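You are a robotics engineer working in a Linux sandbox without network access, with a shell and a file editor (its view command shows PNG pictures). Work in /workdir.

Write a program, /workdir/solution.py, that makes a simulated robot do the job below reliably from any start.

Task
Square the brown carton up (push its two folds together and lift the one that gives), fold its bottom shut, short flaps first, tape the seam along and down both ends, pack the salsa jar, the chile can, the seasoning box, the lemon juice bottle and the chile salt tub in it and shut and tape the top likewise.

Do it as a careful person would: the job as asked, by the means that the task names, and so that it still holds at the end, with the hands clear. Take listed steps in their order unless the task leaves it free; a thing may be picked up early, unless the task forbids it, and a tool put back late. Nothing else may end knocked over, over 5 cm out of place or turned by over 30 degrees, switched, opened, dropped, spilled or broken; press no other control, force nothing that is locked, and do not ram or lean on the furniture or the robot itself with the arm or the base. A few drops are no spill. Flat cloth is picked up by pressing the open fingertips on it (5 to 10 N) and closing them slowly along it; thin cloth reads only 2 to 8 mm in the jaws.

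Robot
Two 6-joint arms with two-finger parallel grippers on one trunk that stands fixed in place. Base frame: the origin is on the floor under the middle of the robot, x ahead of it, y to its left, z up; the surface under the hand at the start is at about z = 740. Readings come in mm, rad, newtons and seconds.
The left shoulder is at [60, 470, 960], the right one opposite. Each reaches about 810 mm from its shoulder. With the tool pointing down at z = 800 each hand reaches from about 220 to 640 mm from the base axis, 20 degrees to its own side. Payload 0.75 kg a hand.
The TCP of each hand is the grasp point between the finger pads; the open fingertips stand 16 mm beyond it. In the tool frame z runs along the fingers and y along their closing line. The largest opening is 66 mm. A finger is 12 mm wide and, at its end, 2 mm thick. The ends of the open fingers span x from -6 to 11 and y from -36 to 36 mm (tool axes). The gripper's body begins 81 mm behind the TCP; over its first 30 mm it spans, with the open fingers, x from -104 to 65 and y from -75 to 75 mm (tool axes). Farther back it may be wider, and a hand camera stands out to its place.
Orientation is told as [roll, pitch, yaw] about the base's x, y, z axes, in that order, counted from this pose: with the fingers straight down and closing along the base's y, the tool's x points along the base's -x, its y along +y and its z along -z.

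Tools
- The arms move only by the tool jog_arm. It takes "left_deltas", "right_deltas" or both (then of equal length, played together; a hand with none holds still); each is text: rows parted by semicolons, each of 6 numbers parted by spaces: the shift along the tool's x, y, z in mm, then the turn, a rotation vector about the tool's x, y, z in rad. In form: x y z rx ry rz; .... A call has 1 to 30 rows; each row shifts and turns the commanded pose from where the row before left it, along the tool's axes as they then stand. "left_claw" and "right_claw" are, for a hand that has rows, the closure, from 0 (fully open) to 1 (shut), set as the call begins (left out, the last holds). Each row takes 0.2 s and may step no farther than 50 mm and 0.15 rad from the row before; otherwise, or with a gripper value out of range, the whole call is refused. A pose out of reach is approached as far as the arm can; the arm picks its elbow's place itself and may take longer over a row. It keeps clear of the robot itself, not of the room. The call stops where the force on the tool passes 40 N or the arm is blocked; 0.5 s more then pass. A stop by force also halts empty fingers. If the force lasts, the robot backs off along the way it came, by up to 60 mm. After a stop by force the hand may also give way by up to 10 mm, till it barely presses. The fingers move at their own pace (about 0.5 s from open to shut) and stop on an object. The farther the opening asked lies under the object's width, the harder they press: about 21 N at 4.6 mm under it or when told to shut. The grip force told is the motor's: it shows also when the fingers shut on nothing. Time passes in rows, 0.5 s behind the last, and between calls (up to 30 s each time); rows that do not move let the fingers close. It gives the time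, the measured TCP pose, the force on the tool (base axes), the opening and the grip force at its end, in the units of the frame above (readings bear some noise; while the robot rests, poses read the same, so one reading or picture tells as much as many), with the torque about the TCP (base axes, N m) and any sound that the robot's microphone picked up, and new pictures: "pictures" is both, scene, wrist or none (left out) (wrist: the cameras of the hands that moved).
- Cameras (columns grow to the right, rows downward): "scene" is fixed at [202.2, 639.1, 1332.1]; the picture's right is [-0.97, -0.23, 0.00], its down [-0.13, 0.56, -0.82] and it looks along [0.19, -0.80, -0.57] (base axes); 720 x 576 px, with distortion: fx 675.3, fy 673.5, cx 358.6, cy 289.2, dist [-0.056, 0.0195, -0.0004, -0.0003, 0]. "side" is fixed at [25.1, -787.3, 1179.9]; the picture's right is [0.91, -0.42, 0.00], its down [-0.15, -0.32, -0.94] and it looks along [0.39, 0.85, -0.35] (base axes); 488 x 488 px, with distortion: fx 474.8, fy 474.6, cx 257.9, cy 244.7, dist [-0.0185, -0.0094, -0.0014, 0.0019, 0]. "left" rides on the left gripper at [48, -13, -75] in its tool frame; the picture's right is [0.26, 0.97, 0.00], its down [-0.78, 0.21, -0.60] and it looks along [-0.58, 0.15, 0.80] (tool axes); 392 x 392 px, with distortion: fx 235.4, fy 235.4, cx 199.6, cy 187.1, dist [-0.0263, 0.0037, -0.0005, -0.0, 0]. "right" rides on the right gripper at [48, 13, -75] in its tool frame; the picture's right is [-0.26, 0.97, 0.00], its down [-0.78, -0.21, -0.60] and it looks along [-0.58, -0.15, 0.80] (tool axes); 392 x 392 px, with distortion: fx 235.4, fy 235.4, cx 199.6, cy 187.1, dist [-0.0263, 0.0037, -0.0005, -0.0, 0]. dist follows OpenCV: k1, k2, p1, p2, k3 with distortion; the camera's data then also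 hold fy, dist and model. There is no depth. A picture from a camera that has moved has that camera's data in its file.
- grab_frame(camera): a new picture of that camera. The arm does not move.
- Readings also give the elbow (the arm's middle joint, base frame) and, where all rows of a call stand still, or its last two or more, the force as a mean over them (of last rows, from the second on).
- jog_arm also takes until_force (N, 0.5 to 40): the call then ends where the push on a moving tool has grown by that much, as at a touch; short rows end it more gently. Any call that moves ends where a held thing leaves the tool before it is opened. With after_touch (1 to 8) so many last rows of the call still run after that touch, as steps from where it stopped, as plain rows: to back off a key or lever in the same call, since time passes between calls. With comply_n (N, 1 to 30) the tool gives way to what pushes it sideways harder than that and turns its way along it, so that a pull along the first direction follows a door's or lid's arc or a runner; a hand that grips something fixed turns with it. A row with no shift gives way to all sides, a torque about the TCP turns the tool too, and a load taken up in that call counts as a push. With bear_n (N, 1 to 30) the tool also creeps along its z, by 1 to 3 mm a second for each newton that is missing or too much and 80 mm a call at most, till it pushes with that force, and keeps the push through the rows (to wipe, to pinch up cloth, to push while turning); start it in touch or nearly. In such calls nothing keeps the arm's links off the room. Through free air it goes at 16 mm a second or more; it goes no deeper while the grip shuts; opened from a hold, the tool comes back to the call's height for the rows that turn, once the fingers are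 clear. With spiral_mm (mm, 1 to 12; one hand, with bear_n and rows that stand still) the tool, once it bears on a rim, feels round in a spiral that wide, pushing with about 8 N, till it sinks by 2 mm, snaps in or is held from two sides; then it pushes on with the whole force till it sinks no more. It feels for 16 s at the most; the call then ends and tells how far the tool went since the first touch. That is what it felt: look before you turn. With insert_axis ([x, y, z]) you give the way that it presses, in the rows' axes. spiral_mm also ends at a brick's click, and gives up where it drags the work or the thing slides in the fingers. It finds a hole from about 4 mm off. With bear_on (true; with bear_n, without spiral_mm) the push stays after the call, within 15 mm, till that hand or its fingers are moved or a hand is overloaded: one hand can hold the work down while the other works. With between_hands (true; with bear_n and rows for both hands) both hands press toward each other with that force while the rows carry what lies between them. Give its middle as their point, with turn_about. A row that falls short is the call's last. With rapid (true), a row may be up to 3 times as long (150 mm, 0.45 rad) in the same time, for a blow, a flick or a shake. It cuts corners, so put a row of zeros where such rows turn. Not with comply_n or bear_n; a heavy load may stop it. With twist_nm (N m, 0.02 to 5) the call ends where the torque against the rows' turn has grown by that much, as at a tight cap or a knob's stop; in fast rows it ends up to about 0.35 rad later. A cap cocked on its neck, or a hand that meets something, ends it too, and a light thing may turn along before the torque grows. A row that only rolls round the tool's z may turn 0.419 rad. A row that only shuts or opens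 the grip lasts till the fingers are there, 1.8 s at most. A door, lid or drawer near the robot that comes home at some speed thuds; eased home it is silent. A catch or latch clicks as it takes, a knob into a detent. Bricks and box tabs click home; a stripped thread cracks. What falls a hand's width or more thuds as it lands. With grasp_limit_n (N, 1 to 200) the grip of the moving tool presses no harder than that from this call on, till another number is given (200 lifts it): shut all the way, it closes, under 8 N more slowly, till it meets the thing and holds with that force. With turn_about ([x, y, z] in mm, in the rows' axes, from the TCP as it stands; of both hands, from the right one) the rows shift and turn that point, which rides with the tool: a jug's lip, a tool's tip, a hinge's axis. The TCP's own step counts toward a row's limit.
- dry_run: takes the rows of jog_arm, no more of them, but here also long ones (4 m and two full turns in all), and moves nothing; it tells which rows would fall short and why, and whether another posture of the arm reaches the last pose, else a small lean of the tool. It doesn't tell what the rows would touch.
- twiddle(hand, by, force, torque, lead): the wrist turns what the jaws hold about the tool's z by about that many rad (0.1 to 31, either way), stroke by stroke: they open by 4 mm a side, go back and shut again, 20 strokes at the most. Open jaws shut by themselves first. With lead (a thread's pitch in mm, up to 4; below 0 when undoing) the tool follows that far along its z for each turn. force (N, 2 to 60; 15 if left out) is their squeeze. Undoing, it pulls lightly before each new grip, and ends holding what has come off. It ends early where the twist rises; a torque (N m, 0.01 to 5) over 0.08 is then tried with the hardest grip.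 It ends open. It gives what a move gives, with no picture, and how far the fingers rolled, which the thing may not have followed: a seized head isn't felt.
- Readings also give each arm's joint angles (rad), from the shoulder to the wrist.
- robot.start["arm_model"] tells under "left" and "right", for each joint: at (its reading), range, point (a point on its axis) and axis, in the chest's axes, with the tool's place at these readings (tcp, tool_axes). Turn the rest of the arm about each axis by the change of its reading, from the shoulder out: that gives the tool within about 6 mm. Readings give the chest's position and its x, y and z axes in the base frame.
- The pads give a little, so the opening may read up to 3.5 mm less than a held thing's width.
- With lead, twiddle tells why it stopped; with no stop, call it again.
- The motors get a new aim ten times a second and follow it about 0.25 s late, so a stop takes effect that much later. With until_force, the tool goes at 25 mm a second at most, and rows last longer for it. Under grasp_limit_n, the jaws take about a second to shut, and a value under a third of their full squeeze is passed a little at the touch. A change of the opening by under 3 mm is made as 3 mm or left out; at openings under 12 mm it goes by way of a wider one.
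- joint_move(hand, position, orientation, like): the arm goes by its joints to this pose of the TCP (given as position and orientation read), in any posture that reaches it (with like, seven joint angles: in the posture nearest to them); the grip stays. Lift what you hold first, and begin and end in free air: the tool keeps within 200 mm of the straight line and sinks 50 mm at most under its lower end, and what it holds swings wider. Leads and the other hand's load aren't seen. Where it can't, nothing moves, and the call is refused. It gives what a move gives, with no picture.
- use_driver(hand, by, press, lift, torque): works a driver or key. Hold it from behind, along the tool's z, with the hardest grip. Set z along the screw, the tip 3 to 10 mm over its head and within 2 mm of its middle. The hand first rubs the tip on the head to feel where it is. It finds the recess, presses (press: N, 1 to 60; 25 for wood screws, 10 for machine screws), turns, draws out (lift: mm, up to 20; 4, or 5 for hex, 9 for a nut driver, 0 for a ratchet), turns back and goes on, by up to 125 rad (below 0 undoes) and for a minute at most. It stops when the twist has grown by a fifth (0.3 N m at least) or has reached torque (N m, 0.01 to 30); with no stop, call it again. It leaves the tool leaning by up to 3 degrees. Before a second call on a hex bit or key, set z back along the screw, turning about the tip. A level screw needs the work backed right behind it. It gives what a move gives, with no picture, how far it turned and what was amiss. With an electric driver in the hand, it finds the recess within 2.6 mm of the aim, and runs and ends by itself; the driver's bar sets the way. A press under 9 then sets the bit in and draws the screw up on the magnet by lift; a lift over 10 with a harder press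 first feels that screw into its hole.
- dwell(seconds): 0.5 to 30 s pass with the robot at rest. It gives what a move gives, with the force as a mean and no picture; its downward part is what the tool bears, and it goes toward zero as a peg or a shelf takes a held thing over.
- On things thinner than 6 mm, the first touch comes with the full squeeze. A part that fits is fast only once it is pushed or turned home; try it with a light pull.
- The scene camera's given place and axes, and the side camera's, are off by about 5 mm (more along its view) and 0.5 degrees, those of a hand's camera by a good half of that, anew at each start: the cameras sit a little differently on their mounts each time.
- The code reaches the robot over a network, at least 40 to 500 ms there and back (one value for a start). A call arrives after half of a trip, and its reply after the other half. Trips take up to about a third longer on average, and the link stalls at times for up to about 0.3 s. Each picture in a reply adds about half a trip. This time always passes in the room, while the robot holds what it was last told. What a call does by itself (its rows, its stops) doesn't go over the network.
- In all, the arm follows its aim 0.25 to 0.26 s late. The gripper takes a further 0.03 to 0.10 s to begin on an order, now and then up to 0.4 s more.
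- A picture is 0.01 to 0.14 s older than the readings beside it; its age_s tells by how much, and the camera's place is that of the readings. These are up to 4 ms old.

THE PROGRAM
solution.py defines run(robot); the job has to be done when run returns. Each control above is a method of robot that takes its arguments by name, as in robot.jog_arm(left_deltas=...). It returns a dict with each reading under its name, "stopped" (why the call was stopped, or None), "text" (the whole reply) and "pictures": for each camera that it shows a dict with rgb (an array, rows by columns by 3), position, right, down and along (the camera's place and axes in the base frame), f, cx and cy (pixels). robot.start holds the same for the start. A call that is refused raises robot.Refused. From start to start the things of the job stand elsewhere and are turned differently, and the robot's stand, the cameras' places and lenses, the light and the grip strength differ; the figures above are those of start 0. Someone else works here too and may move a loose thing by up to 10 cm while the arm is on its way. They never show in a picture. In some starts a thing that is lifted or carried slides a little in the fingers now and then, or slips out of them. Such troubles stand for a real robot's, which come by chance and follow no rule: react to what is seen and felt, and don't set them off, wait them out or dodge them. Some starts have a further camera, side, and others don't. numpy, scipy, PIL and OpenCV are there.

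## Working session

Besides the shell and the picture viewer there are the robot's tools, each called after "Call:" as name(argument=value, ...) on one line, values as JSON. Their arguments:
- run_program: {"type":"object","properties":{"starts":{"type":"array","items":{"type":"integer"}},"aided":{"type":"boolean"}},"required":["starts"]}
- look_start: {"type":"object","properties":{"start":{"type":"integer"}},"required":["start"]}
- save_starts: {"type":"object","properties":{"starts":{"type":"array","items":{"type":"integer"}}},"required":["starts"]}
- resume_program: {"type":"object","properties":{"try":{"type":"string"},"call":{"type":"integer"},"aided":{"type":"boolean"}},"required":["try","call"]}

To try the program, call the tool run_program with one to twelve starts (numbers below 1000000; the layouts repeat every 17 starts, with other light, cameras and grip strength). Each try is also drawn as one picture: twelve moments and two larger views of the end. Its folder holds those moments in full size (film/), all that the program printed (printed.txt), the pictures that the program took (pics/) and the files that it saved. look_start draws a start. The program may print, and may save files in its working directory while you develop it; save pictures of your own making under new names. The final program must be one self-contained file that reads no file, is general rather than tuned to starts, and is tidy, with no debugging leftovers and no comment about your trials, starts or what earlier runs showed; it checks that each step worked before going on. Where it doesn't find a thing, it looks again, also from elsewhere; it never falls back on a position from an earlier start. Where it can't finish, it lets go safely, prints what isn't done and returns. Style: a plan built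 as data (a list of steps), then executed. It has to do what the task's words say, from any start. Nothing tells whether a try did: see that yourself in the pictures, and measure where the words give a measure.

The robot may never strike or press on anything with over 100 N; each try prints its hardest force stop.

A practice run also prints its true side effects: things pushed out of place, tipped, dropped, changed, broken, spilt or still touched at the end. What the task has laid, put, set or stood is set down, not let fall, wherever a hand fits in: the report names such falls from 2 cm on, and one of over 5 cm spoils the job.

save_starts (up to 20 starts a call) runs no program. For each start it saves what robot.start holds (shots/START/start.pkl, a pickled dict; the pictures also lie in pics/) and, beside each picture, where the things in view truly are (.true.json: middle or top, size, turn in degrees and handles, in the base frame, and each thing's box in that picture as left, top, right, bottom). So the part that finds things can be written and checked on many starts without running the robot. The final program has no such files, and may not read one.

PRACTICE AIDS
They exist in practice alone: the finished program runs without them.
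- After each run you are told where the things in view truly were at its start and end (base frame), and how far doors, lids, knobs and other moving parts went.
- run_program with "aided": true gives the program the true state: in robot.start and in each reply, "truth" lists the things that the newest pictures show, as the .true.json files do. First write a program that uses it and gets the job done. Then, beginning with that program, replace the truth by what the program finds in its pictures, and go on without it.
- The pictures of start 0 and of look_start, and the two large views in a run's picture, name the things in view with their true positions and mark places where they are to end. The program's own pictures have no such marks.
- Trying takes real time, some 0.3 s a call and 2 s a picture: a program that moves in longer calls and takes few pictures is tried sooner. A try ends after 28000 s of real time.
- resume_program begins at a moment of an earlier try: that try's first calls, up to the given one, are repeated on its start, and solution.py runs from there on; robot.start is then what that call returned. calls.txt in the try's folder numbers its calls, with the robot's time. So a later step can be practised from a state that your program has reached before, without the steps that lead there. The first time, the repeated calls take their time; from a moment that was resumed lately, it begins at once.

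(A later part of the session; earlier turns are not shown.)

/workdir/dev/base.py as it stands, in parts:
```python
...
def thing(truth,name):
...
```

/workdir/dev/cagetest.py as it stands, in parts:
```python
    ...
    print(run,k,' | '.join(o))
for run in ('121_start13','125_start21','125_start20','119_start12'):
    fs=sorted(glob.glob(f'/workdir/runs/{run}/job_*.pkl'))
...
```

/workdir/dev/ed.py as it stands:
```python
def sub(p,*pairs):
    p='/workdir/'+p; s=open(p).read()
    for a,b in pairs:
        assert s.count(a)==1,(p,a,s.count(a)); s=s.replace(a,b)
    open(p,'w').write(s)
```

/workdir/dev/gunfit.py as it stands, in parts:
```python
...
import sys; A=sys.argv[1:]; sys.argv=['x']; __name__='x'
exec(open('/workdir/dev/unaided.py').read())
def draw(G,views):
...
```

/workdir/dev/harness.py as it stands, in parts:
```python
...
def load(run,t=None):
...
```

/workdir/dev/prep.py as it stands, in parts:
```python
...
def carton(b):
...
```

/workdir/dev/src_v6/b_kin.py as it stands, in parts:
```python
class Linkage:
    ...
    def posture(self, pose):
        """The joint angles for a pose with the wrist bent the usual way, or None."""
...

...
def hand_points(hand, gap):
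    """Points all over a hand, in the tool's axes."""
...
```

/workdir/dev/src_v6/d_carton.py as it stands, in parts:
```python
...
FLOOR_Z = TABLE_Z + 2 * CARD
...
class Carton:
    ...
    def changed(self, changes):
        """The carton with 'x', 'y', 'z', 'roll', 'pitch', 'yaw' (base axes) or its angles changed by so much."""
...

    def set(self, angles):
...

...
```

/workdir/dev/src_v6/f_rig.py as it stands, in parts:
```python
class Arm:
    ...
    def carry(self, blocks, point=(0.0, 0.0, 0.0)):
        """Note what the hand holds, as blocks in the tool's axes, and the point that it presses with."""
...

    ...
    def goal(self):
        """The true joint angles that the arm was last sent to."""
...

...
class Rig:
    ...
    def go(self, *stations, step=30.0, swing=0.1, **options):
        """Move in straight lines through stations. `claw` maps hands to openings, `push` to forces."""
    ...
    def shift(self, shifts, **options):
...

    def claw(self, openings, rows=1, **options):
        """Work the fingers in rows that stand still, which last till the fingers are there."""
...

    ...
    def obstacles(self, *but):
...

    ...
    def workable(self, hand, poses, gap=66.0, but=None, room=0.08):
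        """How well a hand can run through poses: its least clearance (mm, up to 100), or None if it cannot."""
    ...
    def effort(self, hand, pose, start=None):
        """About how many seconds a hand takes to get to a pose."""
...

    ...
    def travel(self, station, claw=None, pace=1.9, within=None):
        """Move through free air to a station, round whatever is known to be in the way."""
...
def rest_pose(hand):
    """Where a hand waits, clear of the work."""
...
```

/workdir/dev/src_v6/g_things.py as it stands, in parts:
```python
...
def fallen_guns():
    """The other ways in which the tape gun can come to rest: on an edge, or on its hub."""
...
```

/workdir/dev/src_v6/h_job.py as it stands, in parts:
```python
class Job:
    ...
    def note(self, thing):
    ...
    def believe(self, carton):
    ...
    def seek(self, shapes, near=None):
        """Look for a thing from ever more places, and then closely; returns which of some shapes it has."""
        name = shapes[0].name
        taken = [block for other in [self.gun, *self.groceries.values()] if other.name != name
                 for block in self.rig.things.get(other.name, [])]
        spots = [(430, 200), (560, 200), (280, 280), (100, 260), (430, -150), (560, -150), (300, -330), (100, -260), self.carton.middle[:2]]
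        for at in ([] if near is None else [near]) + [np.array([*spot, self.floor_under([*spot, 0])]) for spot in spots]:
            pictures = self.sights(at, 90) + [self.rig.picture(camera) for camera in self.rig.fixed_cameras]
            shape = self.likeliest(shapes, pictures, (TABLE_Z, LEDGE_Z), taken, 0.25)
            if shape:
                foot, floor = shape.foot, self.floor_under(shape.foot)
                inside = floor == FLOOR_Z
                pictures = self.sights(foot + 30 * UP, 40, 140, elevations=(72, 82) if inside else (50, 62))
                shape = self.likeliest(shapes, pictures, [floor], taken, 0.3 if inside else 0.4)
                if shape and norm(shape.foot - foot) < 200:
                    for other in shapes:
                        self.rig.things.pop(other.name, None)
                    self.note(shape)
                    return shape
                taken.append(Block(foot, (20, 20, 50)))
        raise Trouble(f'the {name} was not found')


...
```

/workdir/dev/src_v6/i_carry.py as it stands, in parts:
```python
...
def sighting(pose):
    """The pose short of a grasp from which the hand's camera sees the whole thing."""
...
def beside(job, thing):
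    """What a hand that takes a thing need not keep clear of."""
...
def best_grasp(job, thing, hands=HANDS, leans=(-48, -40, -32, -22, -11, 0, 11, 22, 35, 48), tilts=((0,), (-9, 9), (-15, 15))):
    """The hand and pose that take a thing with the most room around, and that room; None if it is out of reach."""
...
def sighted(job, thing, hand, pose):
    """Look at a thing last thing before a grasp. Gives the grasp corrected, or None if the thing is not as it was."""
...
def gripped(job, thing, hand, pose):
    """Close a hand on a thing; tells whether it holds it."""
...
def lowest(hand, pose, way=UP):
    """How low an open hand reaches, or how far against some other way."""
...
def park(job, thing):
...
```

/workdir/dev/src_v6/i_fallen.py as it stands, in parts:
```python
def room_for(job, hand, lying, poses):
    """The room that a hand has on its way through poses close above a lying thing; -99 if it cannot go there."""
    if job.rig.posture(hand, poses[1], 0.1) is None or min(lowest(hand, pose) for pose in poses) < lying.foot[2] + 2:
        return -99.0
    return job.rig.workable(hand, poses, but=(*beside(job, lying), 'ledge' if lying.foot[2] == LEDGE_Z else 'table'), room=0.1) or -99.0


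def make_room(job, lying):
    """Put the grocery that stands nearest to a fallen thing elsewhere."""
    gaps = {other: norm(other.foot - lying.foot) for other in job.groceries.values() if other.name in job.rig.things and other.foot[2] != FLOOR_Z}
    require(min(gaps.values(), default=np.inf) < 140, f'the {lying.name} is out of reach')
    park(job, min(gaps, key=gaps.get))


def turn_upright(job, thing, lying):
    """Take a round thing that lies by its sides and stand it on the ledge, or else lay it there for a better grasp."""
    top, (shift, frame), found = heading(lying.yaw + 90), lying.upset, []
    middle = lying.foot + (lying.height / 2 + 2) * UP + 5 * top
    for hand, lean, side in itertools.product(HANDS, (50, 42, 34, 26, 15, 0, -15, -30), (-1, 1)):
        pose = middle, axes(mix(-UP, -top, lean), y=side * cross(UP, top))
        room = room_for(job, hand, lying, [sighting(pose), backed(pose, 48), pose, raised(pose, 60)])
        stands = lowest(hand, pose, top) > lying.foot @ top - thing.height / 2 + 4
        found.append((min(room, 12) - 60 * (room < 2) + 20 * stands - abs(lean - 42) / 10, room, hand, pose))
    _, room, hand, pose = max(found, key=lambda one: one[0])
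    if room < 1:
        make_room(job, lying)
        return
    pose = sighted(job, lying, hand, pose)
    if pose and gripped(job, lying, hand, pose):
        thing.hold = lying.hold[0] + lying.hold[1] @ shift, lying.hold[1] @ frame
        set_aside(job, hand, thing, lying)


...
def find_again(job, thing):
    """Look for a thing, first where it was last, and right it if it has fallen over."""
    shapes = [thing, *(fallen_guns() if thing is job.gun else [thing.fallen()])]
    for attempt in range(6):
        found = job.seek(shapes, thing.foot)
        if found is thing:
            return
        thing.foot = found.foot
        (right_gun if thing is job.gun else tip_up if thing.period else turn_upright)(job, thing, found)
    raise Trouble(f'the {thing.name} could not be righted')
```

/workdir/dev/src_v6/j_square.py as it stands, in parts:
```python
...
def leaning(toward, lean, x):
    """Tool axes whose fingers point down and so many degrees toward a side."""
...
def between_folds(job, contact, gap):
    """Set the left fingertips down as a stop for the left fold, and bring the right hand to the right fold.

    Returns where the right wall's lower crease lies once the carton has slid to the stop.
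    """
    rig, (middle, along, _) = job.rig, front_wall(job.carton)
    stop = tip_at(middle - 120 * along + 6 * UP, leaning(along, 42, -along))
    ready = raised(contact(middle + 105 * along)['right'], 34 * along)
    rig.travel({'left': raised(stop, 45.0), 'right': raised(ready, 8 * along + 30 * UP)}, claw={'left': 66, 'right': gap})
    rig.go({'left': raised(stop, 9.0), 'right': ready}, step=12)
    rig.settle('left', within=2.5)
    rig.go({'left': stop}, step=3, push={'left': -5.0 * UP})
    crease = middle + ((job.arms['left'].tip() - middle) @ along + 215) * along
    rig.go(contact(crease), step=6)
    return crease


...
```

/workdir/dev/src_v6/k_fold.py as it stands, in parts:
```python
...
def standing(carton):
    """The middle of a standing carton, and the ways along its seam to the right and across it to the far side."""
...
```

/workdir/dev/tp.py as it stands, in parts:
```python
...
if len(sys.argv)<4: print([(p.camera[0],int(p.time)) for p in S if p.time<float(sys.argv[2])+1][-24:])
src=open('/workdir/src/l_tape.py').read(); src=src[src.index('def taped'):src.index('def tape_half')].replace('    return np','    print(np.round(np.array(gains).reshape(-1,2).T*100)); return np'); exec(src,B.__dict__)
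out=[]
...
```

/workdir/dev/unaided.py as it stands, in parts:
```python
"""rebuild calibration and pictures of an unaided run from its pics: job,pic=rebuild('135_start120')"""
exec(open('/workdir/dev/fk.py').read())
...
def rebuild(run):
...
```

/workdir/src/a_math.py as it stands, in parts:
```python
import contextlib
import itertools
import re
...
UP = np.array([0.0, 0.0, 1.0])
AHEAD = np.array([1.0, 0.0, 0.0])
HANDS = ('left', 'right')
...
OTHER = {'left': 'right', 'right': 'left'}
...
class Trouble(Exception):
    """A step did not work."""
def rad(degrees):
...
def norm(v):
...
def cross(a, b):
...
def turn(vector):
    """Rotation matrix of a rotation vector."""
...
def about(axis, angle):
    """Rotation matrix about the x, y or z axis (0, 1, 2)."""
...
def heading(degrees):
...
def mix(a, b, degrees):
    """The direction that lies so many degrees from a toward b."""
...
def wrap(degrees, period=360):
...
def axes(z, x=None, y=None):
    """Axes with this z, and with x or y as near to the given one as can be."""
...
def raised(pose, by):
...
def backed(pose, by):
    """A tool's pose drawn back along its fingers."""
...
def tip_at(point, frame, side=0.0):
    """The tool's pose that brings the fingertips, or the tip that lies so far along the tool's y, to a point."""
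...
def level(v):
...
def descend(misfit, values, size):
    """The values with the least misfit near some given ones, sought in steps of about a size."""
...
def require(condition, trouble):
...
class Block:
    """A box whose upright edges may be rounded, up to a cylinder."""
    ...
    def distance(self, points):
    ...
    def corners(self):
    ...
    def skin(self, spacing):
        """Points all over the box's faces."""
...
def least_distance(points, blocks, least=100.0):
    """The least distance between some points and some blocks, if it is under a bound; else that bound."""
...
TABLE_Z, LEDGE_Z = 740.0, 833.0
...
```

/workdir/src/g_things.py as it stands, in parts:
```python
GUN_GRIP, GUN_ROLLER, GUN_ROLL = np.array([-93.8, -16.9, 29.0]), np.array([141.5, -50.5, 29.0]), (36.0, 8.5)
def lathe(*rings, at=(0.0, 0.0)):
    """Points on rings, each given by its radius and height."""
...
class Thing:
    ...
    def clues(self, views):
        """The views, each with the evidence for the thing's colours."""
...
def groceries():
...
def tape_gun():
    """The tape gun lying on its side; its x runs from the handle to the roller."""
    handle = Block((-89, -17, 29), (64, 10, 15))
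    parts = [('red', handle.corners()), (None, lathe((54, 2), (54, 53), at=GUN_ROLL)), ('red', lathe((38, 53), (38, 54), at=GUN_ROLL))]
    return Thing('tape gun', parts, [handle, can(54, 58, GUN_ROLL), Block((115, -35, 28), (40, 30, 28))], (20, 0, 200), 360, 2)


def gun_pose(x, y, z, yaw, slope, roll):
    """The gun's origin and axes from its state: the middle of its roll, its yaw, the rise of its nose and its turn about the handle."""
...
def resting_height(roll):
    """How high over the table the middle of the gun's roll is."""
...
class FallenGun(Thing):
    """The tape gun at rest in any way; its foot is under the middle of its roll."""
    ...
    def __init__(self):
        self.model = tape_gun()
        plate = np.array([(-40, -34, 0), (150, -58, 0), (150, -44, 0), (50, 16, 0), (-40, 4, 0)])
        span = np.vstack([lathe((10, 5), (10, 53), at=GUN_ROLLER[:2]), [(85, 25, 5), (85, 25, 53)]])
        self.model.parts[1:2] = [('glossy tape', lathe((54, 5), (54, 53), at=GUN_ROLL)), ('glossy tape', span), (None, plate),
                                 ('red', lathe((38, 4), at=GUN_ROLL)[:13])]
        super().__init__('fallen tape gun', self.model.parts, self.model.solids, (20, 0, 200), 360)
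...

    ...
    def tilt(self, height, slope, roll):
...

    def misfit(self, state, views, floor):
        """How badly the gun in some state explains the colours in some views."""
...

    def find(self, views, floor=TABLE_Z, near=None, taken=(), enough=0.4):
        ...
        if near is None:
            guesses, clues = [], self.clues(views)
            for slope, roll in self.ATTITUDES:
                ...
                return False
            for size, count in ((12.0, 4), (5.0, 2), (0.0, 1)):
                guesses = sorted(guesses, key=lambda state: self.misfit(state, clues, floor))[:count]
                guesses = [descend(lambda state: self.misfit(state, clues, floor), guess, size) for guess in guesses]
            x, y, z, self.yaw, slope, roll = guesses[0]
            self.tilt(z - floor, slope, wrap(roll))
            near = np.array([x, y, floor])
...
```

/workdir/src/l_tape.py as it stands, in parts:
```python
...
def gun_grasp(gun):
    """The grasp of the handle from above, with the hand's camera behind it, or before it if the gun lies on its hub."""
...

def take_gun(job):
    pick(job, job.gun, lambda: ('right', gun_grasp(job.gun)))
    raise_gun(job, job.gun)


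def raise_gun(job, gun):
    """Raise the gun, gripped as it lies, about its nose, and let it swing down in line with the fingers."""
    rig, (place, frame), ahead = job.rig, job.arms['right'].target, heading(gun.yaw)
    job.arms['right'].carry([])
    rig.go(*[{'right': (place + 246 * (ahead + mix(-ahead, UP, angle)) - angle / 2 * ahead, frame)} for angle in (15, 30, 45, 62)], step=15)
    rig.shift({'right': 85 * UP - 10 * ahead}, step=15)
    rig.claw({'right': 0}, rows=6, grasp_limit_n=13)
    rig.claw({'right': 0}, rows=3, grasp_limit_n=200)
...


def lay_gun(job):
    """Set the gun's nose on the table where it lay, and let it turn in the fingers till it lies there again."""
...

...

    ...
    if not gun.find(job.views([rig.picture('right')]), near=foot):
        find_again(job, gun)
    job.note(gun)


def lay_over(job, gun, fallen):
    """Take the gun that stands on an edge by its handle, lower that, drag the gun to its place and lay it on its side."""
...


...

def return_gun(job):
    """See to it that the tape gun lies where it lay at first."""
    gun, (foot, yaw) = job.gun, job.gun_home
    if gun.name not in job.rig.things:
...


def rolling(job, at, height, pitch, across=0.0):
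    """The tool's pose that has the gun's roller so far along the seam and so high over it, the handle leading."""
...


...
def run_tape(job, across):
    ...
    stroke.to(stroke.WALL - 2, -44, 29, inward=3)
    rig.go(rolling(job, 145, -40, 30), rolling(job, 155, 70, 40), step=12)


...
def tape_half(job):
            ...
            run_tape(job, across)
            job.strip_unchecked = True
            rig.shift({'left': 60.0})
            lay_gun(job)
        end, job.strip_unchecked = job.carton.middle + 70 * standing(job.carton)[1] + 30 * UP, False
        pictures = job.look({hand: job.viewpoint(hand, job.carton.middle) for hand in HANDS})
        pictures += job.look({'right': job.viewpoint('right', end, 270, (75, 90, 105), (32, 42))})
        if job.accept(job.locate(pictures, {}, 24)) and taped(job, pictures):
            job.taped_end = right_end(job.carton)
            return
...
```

View /tmp/m.png

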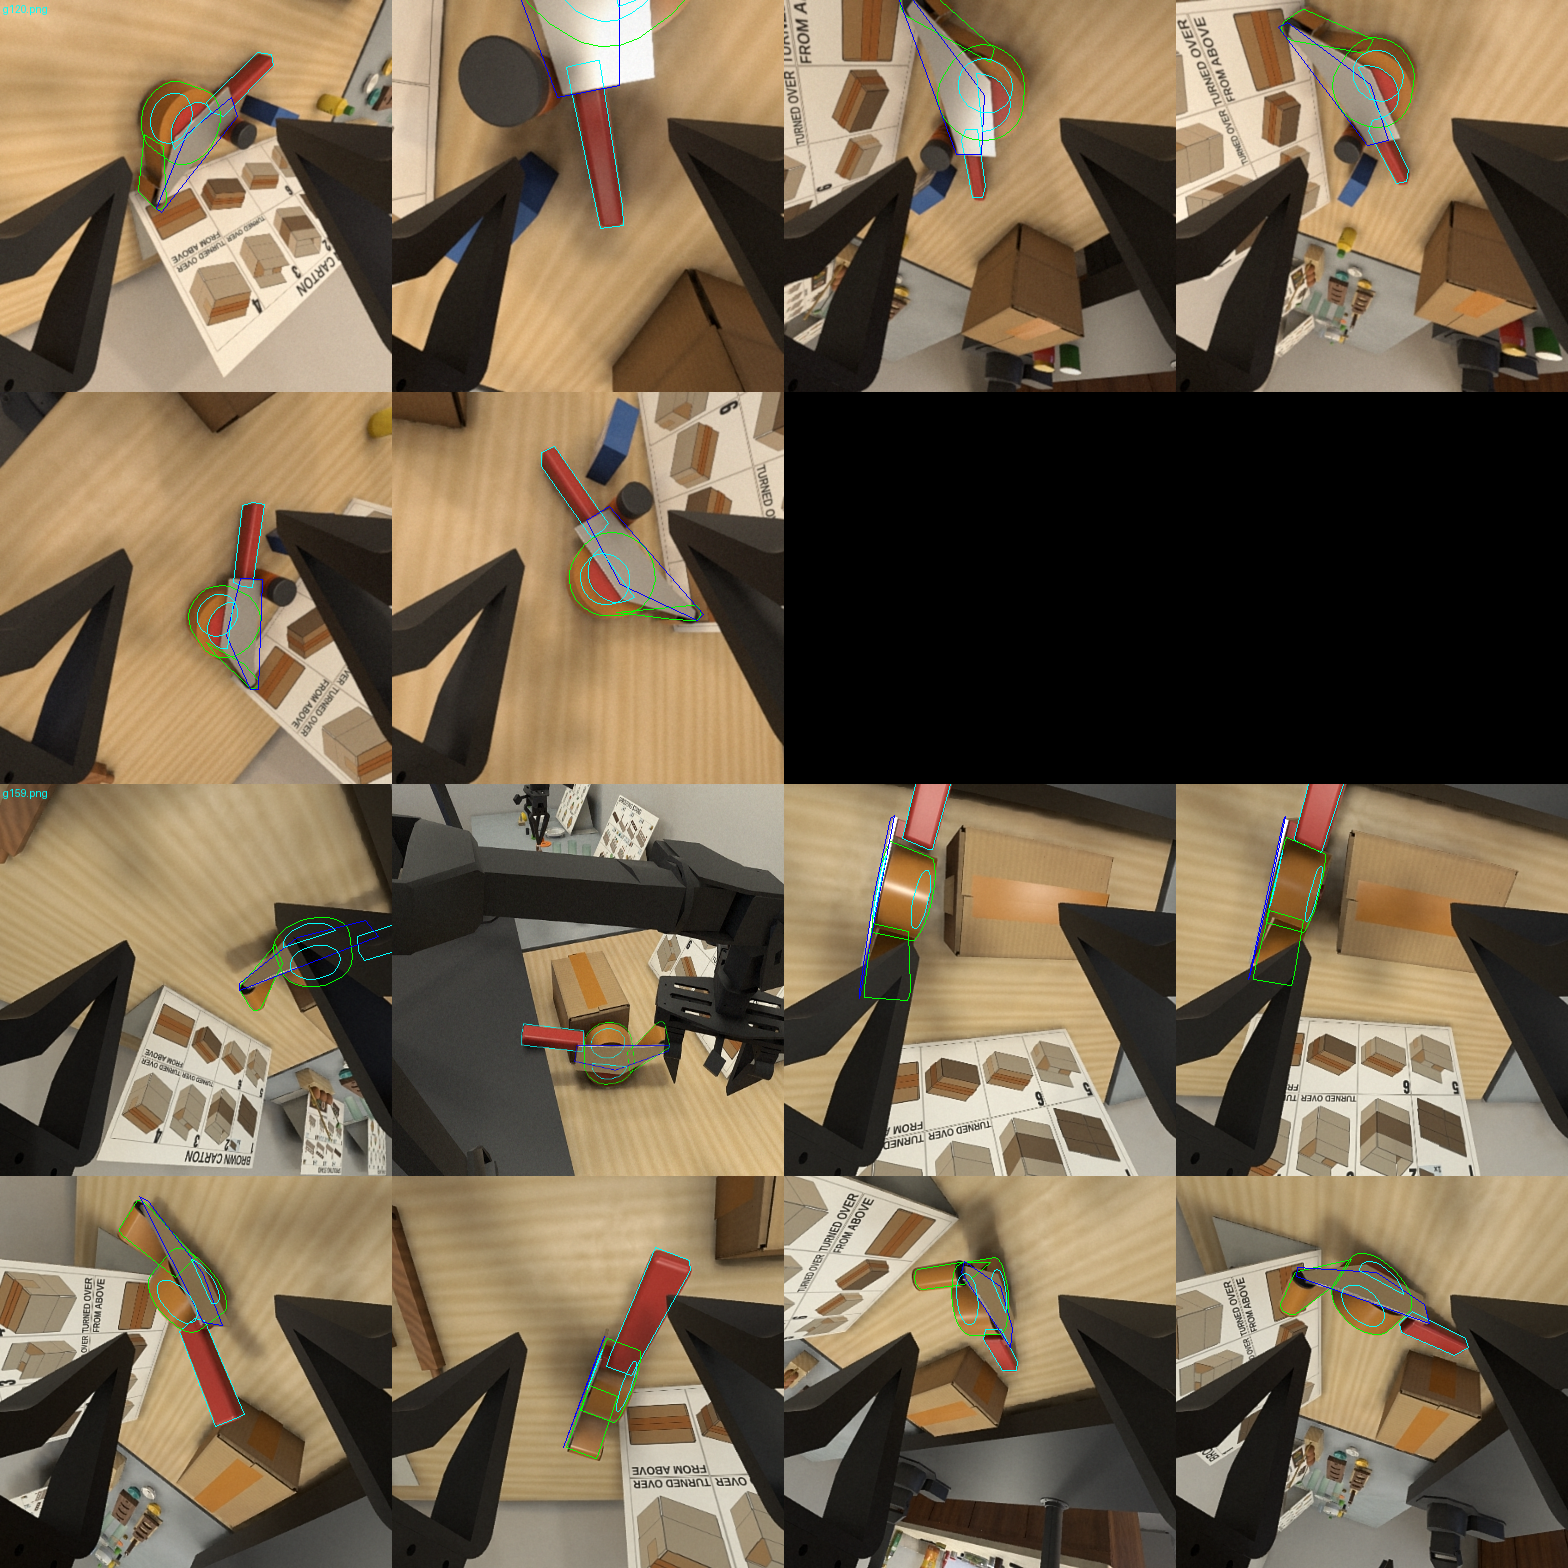

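```bash
cd /workdir; cat > /tmp/e.py <<'EOF'
exec(open('/workdir/dev/ed.py').read())
sub('src/g_things.py',('''        plate = np.array([(-40, -34, 0), (150, -58, 0), (150, -44, 0), (50, 16, 0), (-40, 4, 0)])
''','''        axle = lathe((2, 0), (4, 0), (6, 0), at=GUN_ROLL)
        plate = np.vstack([axle, [(-40, -34, 0), (150, -58, 0), (150, -44, 0), (48, 20, 0), (-40, 14, 0)]])
'''),("lathe((38, 4), at=GUN_ROLL)[:13])","lathe((38, 5), at=GUN_ROLL))"),
('''            for size, count in ((12.0, 4), (5.0, 2), (0.0, 1)):
                guesses = sorted(guesses, key=lambda state: self.misfit(state, clues, floor))[:count]
                guesses = [descend(lambda state: self.misfit(state, clues, floor), guess, size) for guess in guesses]
            x, y, z, self.yaw, slope, roll = guesses[0]
''','''            for size, count in ((12.0, 4), (5.0, 2)):
                guesses = [descend(misfit, guess, size) for guess in sorted(guesses, key=misfit)[:count]]
            x, y, z, self.yaw, slope, roll = min(guesses, key=misfit)
'''),("guesses, clues = [], self.clues(views)","guesses, misfit = [], functools.partial(self.misfit, self.clues(views), floor)"),
("def misfit(self, state, views, floor):","def misfit(self, views, floor, state):"))
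sub('src/a_math.py',('import itertools','import functools\nimport itertools'))
s=open('src/l_tape.py').read(); i,j=s.index('def lay_over('),s.index('def rolling(')
open('src/l_tape.py','w').write(s[:i]+s[j:])
sub('src/l_tape.py',('''def take_gun(job):
''','''def take_gun(job):
    if job.gun.name not in job.rig.things:
        find_gun(job)
'''),('''def raise_gun(job, gun):
    """Raise the gun, gripped as it lies, about its nose, and let it swing down in line with the fingers."""
    rig, (place, frame), ahead = job.rig, job.arms['right'].target, heading(gun.yaw)
    job.arms['right'].carry([])
    rig.go(*[{'right': (place + 246 * (ahead + mix(-ahead, UP, angle)) - angle / 2 * ahead, frame)} for angle in (15, 30, 45, 62)], step=15)
    rig.shift({'right': 85 * UP - 10 * ahead}, step=15)
''','''def raising(grasp, yaw):
    """The tool's poses that raise the lying gun about its nose, and the one that lifts it off the table."""
    ahead = heading(yaw)
    way = [raised(grasp, 246 * (ahead + mix(-ahead, UP, angle)) - angle / 2 * ahead) for angle in (15, 30, 45, 62)]
    return way + [raised(way[-1], 85 * UP - 10 * ahead)]


def raise_gun(job, gun):
    """Raise the gun, gripped as it lies, and let it swing down in line with the fingers."""
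    rig, way = job.rig, [{'right': pose} for pose in raising(job.arms['right'].target, gun.yaw)]
    job.arms['right'].carry([])
    rig.go(*way[:-1], step=15)
    rig.go(way[-1], step=15)
'''),('''        find_again(job, gun)
    job.note(gun)''','''        find_gun(job)
    job.note(gun)'''),
('''    rig.go(rolling(job, 145, -40, 30), rolling(job, 155, 70, 40), step=12)
''',''),
('''            job.strip_unchecked = True
''','''            job.strip_unchecked = True
            rig.go(rolling(job, 145, -40, 30), rolling(job, 155, 70, 40), step=12)
'''),
('''        end, job.strip_unchecked = job.carton.middle + 70 * standing(job.carton)[1] + 30 * UP, False
''','''        return_gun(job)
        end = job.carton.middle + 70 * standing(job.carton)[1] + 30 * UP
'''),('''(32, 42))})
''','''(32, 42))})
        job.strip_unchecked = False
'''))
sub('src/i_fallen.py',('''    shapes = [thing, *(fallen_guns() if thing is job.gun else [thing.fallen()])]
    for attempt in range(6):
        found = job.seek(shapes, thing.foot)''','''    if thing is job.gun:
        return find_gun(job)
    for attempt in range(6):
        found = job.seek([thing, thing.fallen()], thing.foot)'''),("(right_gun if thing is job.gun else tip_up if","(tip_up if"))
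sub('src/j_square.py',('''    stop = tip_at(middle - 120 * along + 6 * UP, leaning(along, 42, -along))
''','''    stops = [tip_at(middle - 120 * along + 6 * UP, leaning(along, lean, -along)) for lean in (42, 37, 32, 27)]
    stop = next((pose for pose in stops if rig.posture('left', pose) is not None), stops[-1])
'''))
open('src/l_upset.py','w').write('''NEIGHBOURS = Block((400, -760, TABLE_Z), (500, 300, 100))


def handle_grasp(state, lean, closing, slide):
    """A grasp of the gun's handle, so far along it, by the two faces that stand most nearly upright."""
    place, frame = gun_pose(*state)
    across, down = closing * frame[:, 1 if abs(wrap(state[5], 180)) < 45 else 2], mix(-UP, heading(state[3]), lean)
    return place + frame @ (GUN_GRIP + [slide, 0, 0]) + 7 * UP, axes(down - across * (down @ across), y=across)


def heel(state, side):
    """The corner of the handle that touches the table as the gun rolls from an edge onto its side."""
    place, frame = gun_pose(*state)
    return place + frame @ [-153, 10 * side - 17, 0]


def homeward(job, fallen):
    """Ways to drag the fallen gun to its place, the best first: each a list of states, with the edge that it stands on."""
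    (foot, yaw), first, found = job.gun_home, fallen.state, []
    roll = 90 * round(first[5] / 90)
    side, swing = -round(np.sin(rad(roll))), wrap(yaw - first[3])
    home = np.r_[foot + about(2, rad(yaw)) @ [*GUN_ROLL, 29], yaw, 0, 0]
    free = np.r_[first[:4], max(first[4] - 6, -34) if side else first[4], roll]
    points = np.vstack([solid.skin(20) for solid in job.gun.solids])
    blocks = job.rig.obstacles(fallen.name, 'table') + [NEIGHBOURS]
    for by, out in itertools.product((swing, swing - 25, swing + 25, swing / 2, swing - 360 * np.sign(swing)), (None, 90, 180, 270)):
        last = np.r_[home[:2], TABLE_Z + resting_height(roll), first[3] + by, 0, roll]
        if side:
            last[2:5] += 1 - 2 * side, 7 + 14 * side, 14 + 7 * side
            last[:2] += (heel(home, side) - heel(last, side))[:2]
        detour = [] if out is None else [free + np.r_[70 * heading(first[3] + out), 0, 0, 0]]
        states = [first, free, *detour, np.r_[last[:4], free[4] * abs(side), roll], last]
        states = [first] + [state for a, b in zip(states, states[1:])
                            for state in np.linspace(a, b, 2 + int(max(norm(b[:3] - a[:3]) / 40, norm(b[3:] - a[3:]) / 15)))[1:]]
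        overlap = sum(8 - least_distance(place + points @ frame.T, blocks, 8.0) for place, frame in itertools.starmap(gun_pose, states))
        found.append((overlap + len(states) + abs(wrap(by - swing)), states))
    return [(states, side) for _, states in sorted(found, key=lambda one: one[0])]


def dragging(job, fallen, states, side):
    """The hand and its poses that lead the gun through states and off an edge onto its side, or None."""
    rig, gap, found = job.rig, fallen.grip + 17, []
    pivot, rolls = heel(states[-1], side), [turn(rad(side * angle) * heading(states[-1][3])) for angle in (22, 45) if side]
    for lean, closing, slide in itertools.product((10, 25, -5, 40, -22), (-1, 1), (0, -30, 28)):
        way = [handle_grasp(state, lean + (np.clip(lean, -5, 25) - lean) * k / len(states), closing, slide) for k, state in enumerate(states)]
        way += [(pivot + roll @ (way[-1][0] - pivot), roll @ way[-1][1]) for roll in rolls]
        for hand in HANDS:
            if least_distance(way[0][0] + hand_points(hand, gap) @ way[0][1].T, fallen.blocks()[1:]) > 5:
                room = rig.workable(hand, [sighting(way[0]), backed(way[0], 48), *way, backed(way[-1], 70)], gap, beside(job, fallen))
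                if (room or 0) > 4:
                    found.append((min(room, 12) - abs(lean - 10) / 5 - abs(slide) / 10 - rig.effort(hand, way[0]) / 3, hand, way))
    return max(found, key=lambda one: one[0])[1:] if found else None


def drag_gun(job, fallen):
    """Drag the fallen gun by its handle to its place; if it stands on an edge, lay it over there."""
    rig, gap = job.rig, fallen.grip + 17
    plan = next(filter(None, (dragging(job, fallen, *way) for way in homeward(job, fallen)[:12])), None)
    if plan is None:
        return make_room(job, fallen)
    hand, way = plan
    pose = sighted(job, fallen, hand, way[0])
    rig.claw({hand: gap})
    if pose and gripped(job, fallen, hand, pose):
        job.arms[hand].carry([])
        rig.go(*[{hand: pose} for pose in way[1:]], step=8, swing=0.06)
        rig.claw({hand: gap}, rows=2)
        rig.go({hand: backed(way[-1], 70)}, step=6)
        job.gun.foot = job.gun_home[0]


def at_home(job):
    return norm(job.gun.foot - job.gun_home[0]) < 35 and abs(wrap(job.gun.yaw - job.gun_home[1])) < 20


def find_gun(job):
    """Look for the tape gun, and get it to lie on its side where the right hand can take it."""
    rig, gun = job.rig, job.gun
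    rig.things.pop(gun.name, None)
    for attempt in range(6):
        fallen = job.seek([FallenGun()], gun.foot)
        (place, frame), grasp = gun_pose(*fallen.state), gun_grasp(fallen)
        gun.foot, gun.yaw = level(place) + fallen.foot[2] * UP, wrap(fallen.yaw)
        room = rig.workable('right', [sighting(grasp), backed(grasp, 48), grasp, *raising(grasp, gun.yaw)], but=beside(job, fallen)) or 0
        if frame[2, 2] > 0.94 and (room > 8 or at_home(job)):
            del rig.things[fallen.name]
            return job.note(gun)
        if frame[2, 2] > -0.94 or room < 8 or norm(gun.foot - job.gun_home[0]) > 90:
            drag_gun(job, fallen)
        elif (pose := sighted(job, fallen, 'right', grasp)) and gripped(job, fallen, 'right', pose):
            raise_gun(job, fallen)
            return lay_gun(job)
    raise Trouble('the tape gun could not be righted')


def return_gun(job):
    """See to it that the tape gun lies where it lay at first."""
    if job.gun.name not in job.rig.things:
        find_gun(job)
    if not at_home(job):
        take_gun(job)
        lay_gun(job)
''')
sub('src/i_fallen.py',('''    gaps = {other: norm(other.foot - lying.foot) for other in job.groceries.values() if other.name in job.rig.things and other.foot[2] != FLOOR_Z}
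    require(min(gaps.values(), default=np.inf) < 140,''','''    gaps = {other: min(block.distance(other.foot) for block in lying.blocks())
            for other in job.groceries.values() if other.name in job.rig.things and other.foot[2] != FLOOR_Z}
    require(min(gaps.values(), default=np.inf) < 110,'''))
sub('src/h_job.py',("(560, -150), (300, -330),","(560, -150), (300, -330), (520, -330),"))
EOF
python3 /tmp/e.py; python3 --version; cat > dev/dragtest.py <<'EOF'
"""drag planner over fallen states"""
import sys; A=sys.argv[1:]; sys.argv=['x']; __name__='x'
exec(open('/workdir/dev/unaided.py').read())
rng=np.random.default_rng(int(A[1])); ref=load('121_start13',869.4)[0]
job,pic=rebuild('135_start'+A[0])
for n,t in job.groceries.items():
    if t.foot[0]<520: del job.rig.things[n]
del job.rig.things['tape gun']; c=ref.carton; c=c.set({n:90. for n in c.angles}); c=c.changed({'x':312-c.middle[0],'y':-c.middle[1]}); job.believe(c)
S=[(573,-263,768,-55,4,178),(314,-172,799,-15,-8,-92),(530,-265,794,-23,-26,-86),(466,-236,795,-26,22,-90)]
while len(S)<16:
    roll=rng.choice([0,180,-90,-90,90]); s=(rng.uniform(250,570),rng.uniform(-380,-160),740+resting_height(roll),rng.uniform(-180,180) if len(S)%2 else rng.uniform(-90,100),{0:0,180:0,-90:rng.choice([21,-26]),90:7}[roll],roll)
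    p,R=gun_pose(*s)
    if least_distance(p+np.vstack([b.skin(20) for b in job.gun.solids])@R.T,job.rig.obstacles('table')+[NEIGHBOURS])>0: S.append(s)
for s in S:
    G=B.FallenGun(); G.tilt(s[2]-740,*s[4:]); G.foot,G.yaw=np.array([*s[:2],740.]),s[3]; job.note(G); t=time.process_time(); o='NONE'
    for k,w in enumerate(homeward(job,G)[:12]):
        plan=dragging(job,G,*w)
        if plan:
            pts=np.vstack([b.skin(20) for b in job.gun.solids]); cl=min(least_distance(p+pts@R.T,job.rig.obstacles('table',G.name,'unknown')+[NEIGHBOURS]) for p,R in [gun_pose(*x) for x in w[0]])
            e=w[0][-1]; G.tilt(e[2]-740,*e[4:]); G.foot,G.yaw=np.array([*e[:2],740.]),e[3]; g=gun_grasp(G)
            o=f"way {k} {plan[0]} n{len(w[0])} end {f0(e)} clear {cl:.0f}"+(f" raise {job.rig.workable('right',[sighting(g),backed(g,48),g,*raising(g,G.yaw)],but=beside(job,G))}" if not w[1] else ''); break
    print(A[0],f0(s),o,'%.0fs'%(time.process_time()-t))
EOF
timeout 250 python3 dev/dragtest.py 120 1 > /tmp/o1 2>&1 & timeout 250 python3 dev/dragtest.py 159 2 >/tmp/o2 2>&1; wait; cat /tmp/o1 /tmp/o2
```

```text
Python 3.13.15
120 573,-263,768,-55,4,178 NONE 3s
120 314,-172,799,-15,-8,-92 way 0 right n10 end 448,-296,794,26,21,-90 clear 3 0s
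120 530,-265,794,-23,-26,-86 way 0 right n12 end 448,-296,794,26,21,-90 clear 26 0s
120 466,-236,795,-26,22,-90 NONE 2s
120 554,-348,795,90,-26,-90 way 0 right n11 end 448,-296,794,26,21,-90 clear 13 0s
120 259,-214,795,14,-26,-90 way 0 right n12 end 448,-296,794,26,21,-90 clear 16 0s
120 502,-313,795,-4,7,90 way 0 right n5 end 478,-377,798,23,7,90 clear -5 0s
120 340,-273,768,173,0,0 way 3 right n18 end 484,-370,768,-20,0,0 clear -23 raise 100.0 1s
120 482,-261,795,-37,-26,-90 way 0 right n11 end 448,-296,794,26,21,-90 clear 26 0s
120 499,-245,795,150,-26,-90 way 0 right n15 end 448,-296,794,26,21,-90 clear 8 0s
120 523,-250,795,-41,-26,-90 way 0 right n13 end 448,-296,794,26,21,-90 clear 26 0s
120 413,-268,768,91,0,180 way 0 right n9 end 484,-370,768,5,0,180 clear -5 raise 78.61485575389818 0s
120 340,-333,795,31,-26,-90 way 0 right n9 end 448,-296,794,26,21,-90 clear 26 0s
120 385,-250,768,-171,0,180 way 0 right n15 end 484,-370,768,5,0,180 clear -2 raise 78.61485575389813 0s
120 329,-211,768,-50,0,0 NONE 4s
120 388,-189,795,48,-26,-90 way 0 right n10 end 448,-296,794,26,21,-90 clear 21 0s
159 573,-263,768,-55,4,178 NONE 3s
159 314,-172,799,-15,-8,-92 way 0 right n8 end 350,-247,794,27,21,-90 clear 3 0s
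159 530,-265,794,-23,-26,-86 way 0 right n10 end 373,-287,794,12,21,-90 clear 10 0s
159 466,-236,795,-26,22,-90 NONE 2s
159 483,-339,768,-80,0,180 NONE 3s
159 464,-287,795,48,21,-90 way 0 right n7 end 350,-247,794,27,21,-90 clear 8 0s
159 469,-294,795,-54,7,90 way 0 right n7 end 386,-407,798,-1,7,90 clear 22 0s
159 495,-290,795,-109,-26,-90 way 0 right n18 end 350,-247,794,27,21,-90 clear 5 0s
159 448,-269,795,88,21,-90 way 0 right n8 end 350,-247,794,27,21,-90 clear -1 0s
159 323,-228,795,20,-26,-90 way 0 right n7 end 350,-247,794,27,21,-90 clear 7 0s
159 345,-176,768,59,0,0 way 0 right n7 end 388,-320,768,6,0,0 clear 2 raise 29.860597275750525 0s
159 332,-243,795,-41,7,90 NONE 3s
159 380,-166,795,25,-26,-90 way 0 right n9 end 350,-247,794,27,21,-90 clear 7 0s
159 312,-259,768,-76,0,0 way 0 right n9 end 388,-320,768,6,0,0 clear 0 raise 29.86059727575053 0s
159 333,-278,795,65,21,-90 way 0 right n6 end 350,-247,794,27,21,-90 clear 2 0s
159 365,-227,795,-149,-26,-90 NONE 2s
```

```bash
cd /workdir; cat > /tmp/e.py <<'EOF'
exec(open('/workdir/dev/ed.py').read())
s=open('src/i_fallen.py').read(); i,j=s.index('def make_room('),s.index('def turn_upright(')
open('src/i_fallen.py','w').write(s[:i]+'''def drawing(job, lying, top, shift):
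    """The hand and its poses that come down on the top of a lying thing and draw it along, or None."""
    found = []
    for hand, lean, toward, side in itertools.product(HANDS, (8, 18, 28), range(0, 360, 30), (-90, 90)):
        pose = tip_at(top, axes(mix(-UP, heading(toward), lean), x=heading(toward + side)))
        way = [backed(pose, 50), raised(pose, 10.0), pose, raised(pose, shift), raised(pose, shift + 50 * UP)]
        room = job.rig.workable(hand, way, 0, beside(job, lying))
        if (room or 0) > 4:
            found.append((min(room, 15) - lean / 3 - job.rig.effort(hand, pose) / 2, hand, way))
    return max(found, key=lambda one: one[0])[1:] if found else None


def make_room(job, lying, top, goal):
    """Put a grocery that stands close to a fallen thing elsewhere, or else draw the thing under a fingertip toward a goal."""
    rig = job.rig
    gaps = {other: lying.blocks()[0].distance(other.foot) for other in job.groceries.values()
            if other.name in rig.things and other.foot[2] != FLOOR_Z}
    for other in sorted(gaps, key=gaps.get):
        if gaps[other] < 100 and (best_grasp(job, other) or [0] * 3)[2] > 3:
            return park(job, other)
    shift = level(goal - top)
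    plan = drawing(job, lying, top, shift * min(1, 90 / norm(shift)))
    require(plan, f'the {lying.name} is out of reach')
    hand, way = plan
    rig.travel({OTHER[hand]: rest_pose(OTHER[hand]), hand: way[0]}, claw={hand: 0}, within=2)
    rig.go({hand: way[1]}, step=15)
    rig.go({hand: way[2]}, step=3, push={hand: -8.0 * UP})
    rig.go({hand: way[3]}, step=7, push={hand: -8.0 * UP})
    rig.go({hand: job.arms[hand].pose}, {hand: raised(job.arms[hand].pose, 50.0)}, step=10)


def make_room_for_grocery(job, lying):
    make_room(job, lying, lying.foot + lying.height * UP, np.array([480.0, np.copysign(190, lying.foot[1]), TABLE_Z]))


'''+s[j:].replace('make_room(job, lying)','make_room_for_grocery(job, lying)'))
sub('src/l_upset.py',("return make_room(job, fallen)","return make_room(job, fallen, fallen.state[:3] + resting_height(fallen.state[5]) * UP, job.gun_home[0] + [50, -30, 0])"),
("itertools.product((10, 25, -5, 40, -22), (-1, 1), (0, -30, 28))","itertools.product((10, 25, -5, 40, -22, -36), (-1, 1), (0, -30, 28))"))
EOF
python3 /tmp/e.py; python3 - <<'EOF'
s=open('/workdir/dev/dragtest.py').read()
s=s.replace("    print(A[0],f0(s),o,","""    if o=='NONE':
        top=G.state[:3]+resting_height(s[5])*UP; sh=level(job.gun_home[0]+[50,-30,0]-top); sh*=min(1,90/norm(sh)); pl=drawing(job,G,top,sh)
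        o+=f" draw {pl and pl[0]} {f0(sh)} near "+str([(n.split()[-1],round((best_grasp(job,t) or [0,0,-99])[2])) for n,t in job.groceries.items() if n in job.rig.things and G.blocks()[0].distance(t.foot)<100])
        G.foot=G.foot+sh; job.note(G); o+=' then '+str(any(dragging(job,G,*w) for w in homeward(job,G)[:12]))
    if 'NONE' in o or len(A)>2: print(A[0],f0(s),o,""").replace('len(S)<16','len(S)<40')
open('/workdir/dev/dragtest.py','w').write(s)
EOF
timeout 250 python3 dev/dragtest.py 120 1 > /tmp/o1 2>&1 & timeout 250 python3 dev/dragtest.py 159 2 >/tmp/o2 2>&1; wait; cat /tmp/o1 /tmp/o2
```

```text
120 573,-263,768,-55,4,178 NONE draw right -40,-80,0 near [('box', 14), ('tub', 16)] then True 4s
120 466,-236,795,-26,22,-90 NONE draw right 16,-89,0 near [] then True 2s
120 329,-211,768,-50,0,0 NONE draw right 58,-69,0 near [] then True 4s
120 328,-323,795,-154,-26,-90 NONE draw right 80,-41,0 near [] then True 4s
120 310,-232,795,18,21,-90 NONE draw right 65,-62,0 near [] then True 2s
120 279,-241,795,27,7,90 NONE draw right 71,-55,0 near [] then True 2s
120 268,-295,795,16,7,90 NONE draw right 80,-41,0 near [] then True 2s
159 573,-263,768,-55,4,178 NONE draw right -78,-45,0 near [('tub', 16)] then True 5s
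159 466,-236,795,-26,22,-90 NONE draw right -40,-80,0 near [] then True 2s
159 483,-339,768,-80,0,180 NONE draw right -81,-24,0 near [('tub', 21)] then True 5s
159 332,-243,795,-41,7,90 NONE draw right 46,-77,0 near [] then True 3s
159 329,-248,795,-23,7,90 NONE draw right 49,-75,0 near [] then True 3s
159 301,-341,795,-32,7,90 NONE draw right 88,-19,0 near [] then True 2s
159 367,-244,768,-133,0,0 NONE draw right 26,-86,0 near [('tub', 28)] then True 4s
```

```bash
cd /workdir; cat > /tmp/e.py <<'EOF'
exec(open('/workdir/dev/ed.py').read())
sub('src/i_fallen.py',('''def room_for(job, hand, lying, poses):
    """The room that a hand has on its way through poses close above a lying thing; -99 if it cannot go there."""
''','''def room_for(job, hand, lying, poses, gap=66.0):
    """The room that a hand has on its way through poses close above a lying thing; -99 if it cannot go there.

    As far ahead as the thing has rolled, the table is known to be free.
    """
'''),('''    return job.rig.workable(hand, poses, but=(*beside(job, lying), 'ledge' if lying.foot[2] == LEDGE_Z else 'table'), room=0.1) or -99.0
''','''    free = -min(lowest(hand, pose, -AHEAD) for pose in poses) < lying.blocks()[0].corners()[:, 0].max() + 18
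    but = (*beside(job, lying), 'ledge' if lying.foot[2] == LEDGE_Z else 'table', 'unknown' if free else 'table')
    return job.rig.workable(hand, poses, gap, but, room=0.1) or -99.0
'''),('''        room = job.rig.workable(hand, way, 0, beside(job, lying))
        if (room or 0) > 4:''','''        room = room_for(job, hand, lying, way, 0.0)
        if room > 4:'''),
('''def turn_upright(job, thing, lying):
    """Take a round thing that lies by its sides and stand it on the ledge, or else lay it there for a better grasp."""
    top, (shift, frame), found = heading(lying.yaw + 90), lying.upset, []
    middle = lying.foot + (lying.height / 2 + 2) * UP + 5 * top
    for hand, lean, side in itertools.product(HANDS, (50, 42, 34, 26, 15, 0, -15, -30), (-1, 1)):
        pose = middle, axes(mix(-UP, -top, lean), y=side * cross(UP, top))
        room = room_for(job, hand, lying, [sighting(pose), backed(pose, 48), pose, raised(pose, 60)])
        stands = lowest(hand, pose, top) > lying.foot @ top - thing.height / 2 + 4
        found.append((min(room, 12) - 60 * (room < 2) + 20 * stands - abs(lean - 42) / 10, room, hand, pose))
    _, room, hand, pose = max(found, key=lambda one: one[0])
    if room < 1:''','''def side_grasp(job, thing, lying):
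    """The room, hand and pose of the best grasp of a round thing that lies."""
    top, found = heading(lying.yaw + 90), []
    styles = ((5, 0), (-14, 0), (0, -12), (0, 12), (0, -24), (0, 24))
    for hand, lean, side, (along, tilt) in itertools.product(HANDS, (50, 42, 34, 26, 15, 0, -15, -30, -42), (-1, 1), styles):
        frame = turn(rad(tilt) * top) @ axes(mix(-UP, -top, lean), y=side * cross(UP, top))
        pose = backed((lying.foot + (lying.height / 2 + 2) * UP + along * top, frame), abs(tilt) / 2.5)
        room = room_for(job, hand, lying, [sighting(pose), backed(pose, 48), pose, raised(pose, 60)])
        stands = lowest(hand, pose, top) > lying.foot @ top - thing.height / 2 + 4
        found.append((min(room, 12) - 60 * (room < 2) + 20 * stands - abs(lean - 42) / 10 - abs(along - 5) / 4 - abs(tilt), room, hand, pose))
    return max(found, key=lambda one: one[0])[1:]


def turn_upright(job, thing, lying):
    """Take a round thing that lies by its sides and stand it on the ledge, or else lay it there for a better grasp."""
    (room, hand, pose), (shift, frame) = side_grasp(job, thing, lying), lying.upset
    if room < 1:'''))
EOF
python3 /tmp/e.py; cat > dev/fartest.py <<'EOF'
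import sys; A=sys.argv[1:]; sys.argv=['x']; __name__='x'
exec(open('/workdir/dev/unaided.py').read())
job,pic=rebuild('135_start286'); ref=[J[0] for J in (pickle.load(open(f,'rb')) for f in sorted(glob.glob('/workdir/runs/121_start14/job_*.pkl'))[15:17])][0]
job.believe(ref.carton)
for n in job.groceries: del job.rig.things[n]
t=job.groceries[A[0]]; L=t.fallen()
for x in (520,560,601,630):
  for y in (-180,-68,20):
    o=''
    for yaw in range(-90,270,45):
        L.foot,L.yaw=np.array([x,y,740.]),yaw; job.note(L); room,h,p=side_grasp(job,t,L)
        if room>=1: o+=f' {h[0]}{np.degrees(np.arcsin(abs(p[1][2,1]))):02.0f}'
        else:
            top=L.foot+L.height*UP; sh=level(np.array([480,np.copysign(190,y),0])-top); o+=' drw' if drawing(job,L,top,sh*min(1,90/norm(sh))) else ' ---'
    print(A[0][:5],x,y,o)
EOF
timeout 250 python3 dev/fartest.py 'lemon juice bottle' > /tmp/o1 2>&1 & timeout 250 python3 dev/fartest.py 'salsa jar' >/tmp/o2 2>&1; wait; cat /tmp/o1 /tmp/o2
```

```text
lemon 520 -180  r00 r00 r12 r12 r00 r00 r00 r00
lemon 520 -68  r00 r00 r00 l12 r00 r00 r00 r12
lemon 520 20  l12 r00 l00 l12 l12 r12 r12 l00
lemon 560 -180  r00 r00 r12 r00 r00 r00 r12 r00
lemon 560 -68  r00 r00 r12 r24 r00 r00 r12 r24
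lemon 560 20  l12 r00 l12 l00 l12 r00 l12 l00
lemon 601 -180  r00 r00 r24 r12 r00 r00 r24 r12
lemon 601 -68  r00 r00 drw drw r00 r00 drw drw
lemon 601 20  --- --- --- l00 --- --- --- l00
lemon 630 -180  r00 r00 r24 r12 r00 r00 r24 r12
lemon 630 -68  --- r00 --- --- r12 r00 --- ---
lemon 630 20  --- --- --- --- --- --- --- ---
salsa 520 -180  r00 r00 r12 r12 r12 r00 r00 r00
salsa 520 -68  r00 r00 l24 l12 r00 r12 r00 r12
salsa 520 20  l12 r00 l00 l12 l12 r12 r12 l00
salsa 560 -180  r00 r00 r24 r00 r00 r00 r12 r00
salsa 560 -68  r00 r00 r12 r24 r00 r00 r12 r24
salsa 560 20  l12 r00 l12 l00 l12 r00 r24 l00
salsa 601 -180  r00 r00 r24 r12 r00 r00 r24 r12
salsa 601 -68  r00 r00 r24 drw r00 r00 r24 drw
salsa 601 20  l24 --- --- l00 l24 --- --- l00
salsa 630 -180  r00 r00 r24 r12 r00 r00 r24 r12
salsa 630 -68  r12 r00 r24 --- r12 r00 --- ---
salsa 630 20  --- --- --- --- --- --- --- ---
```

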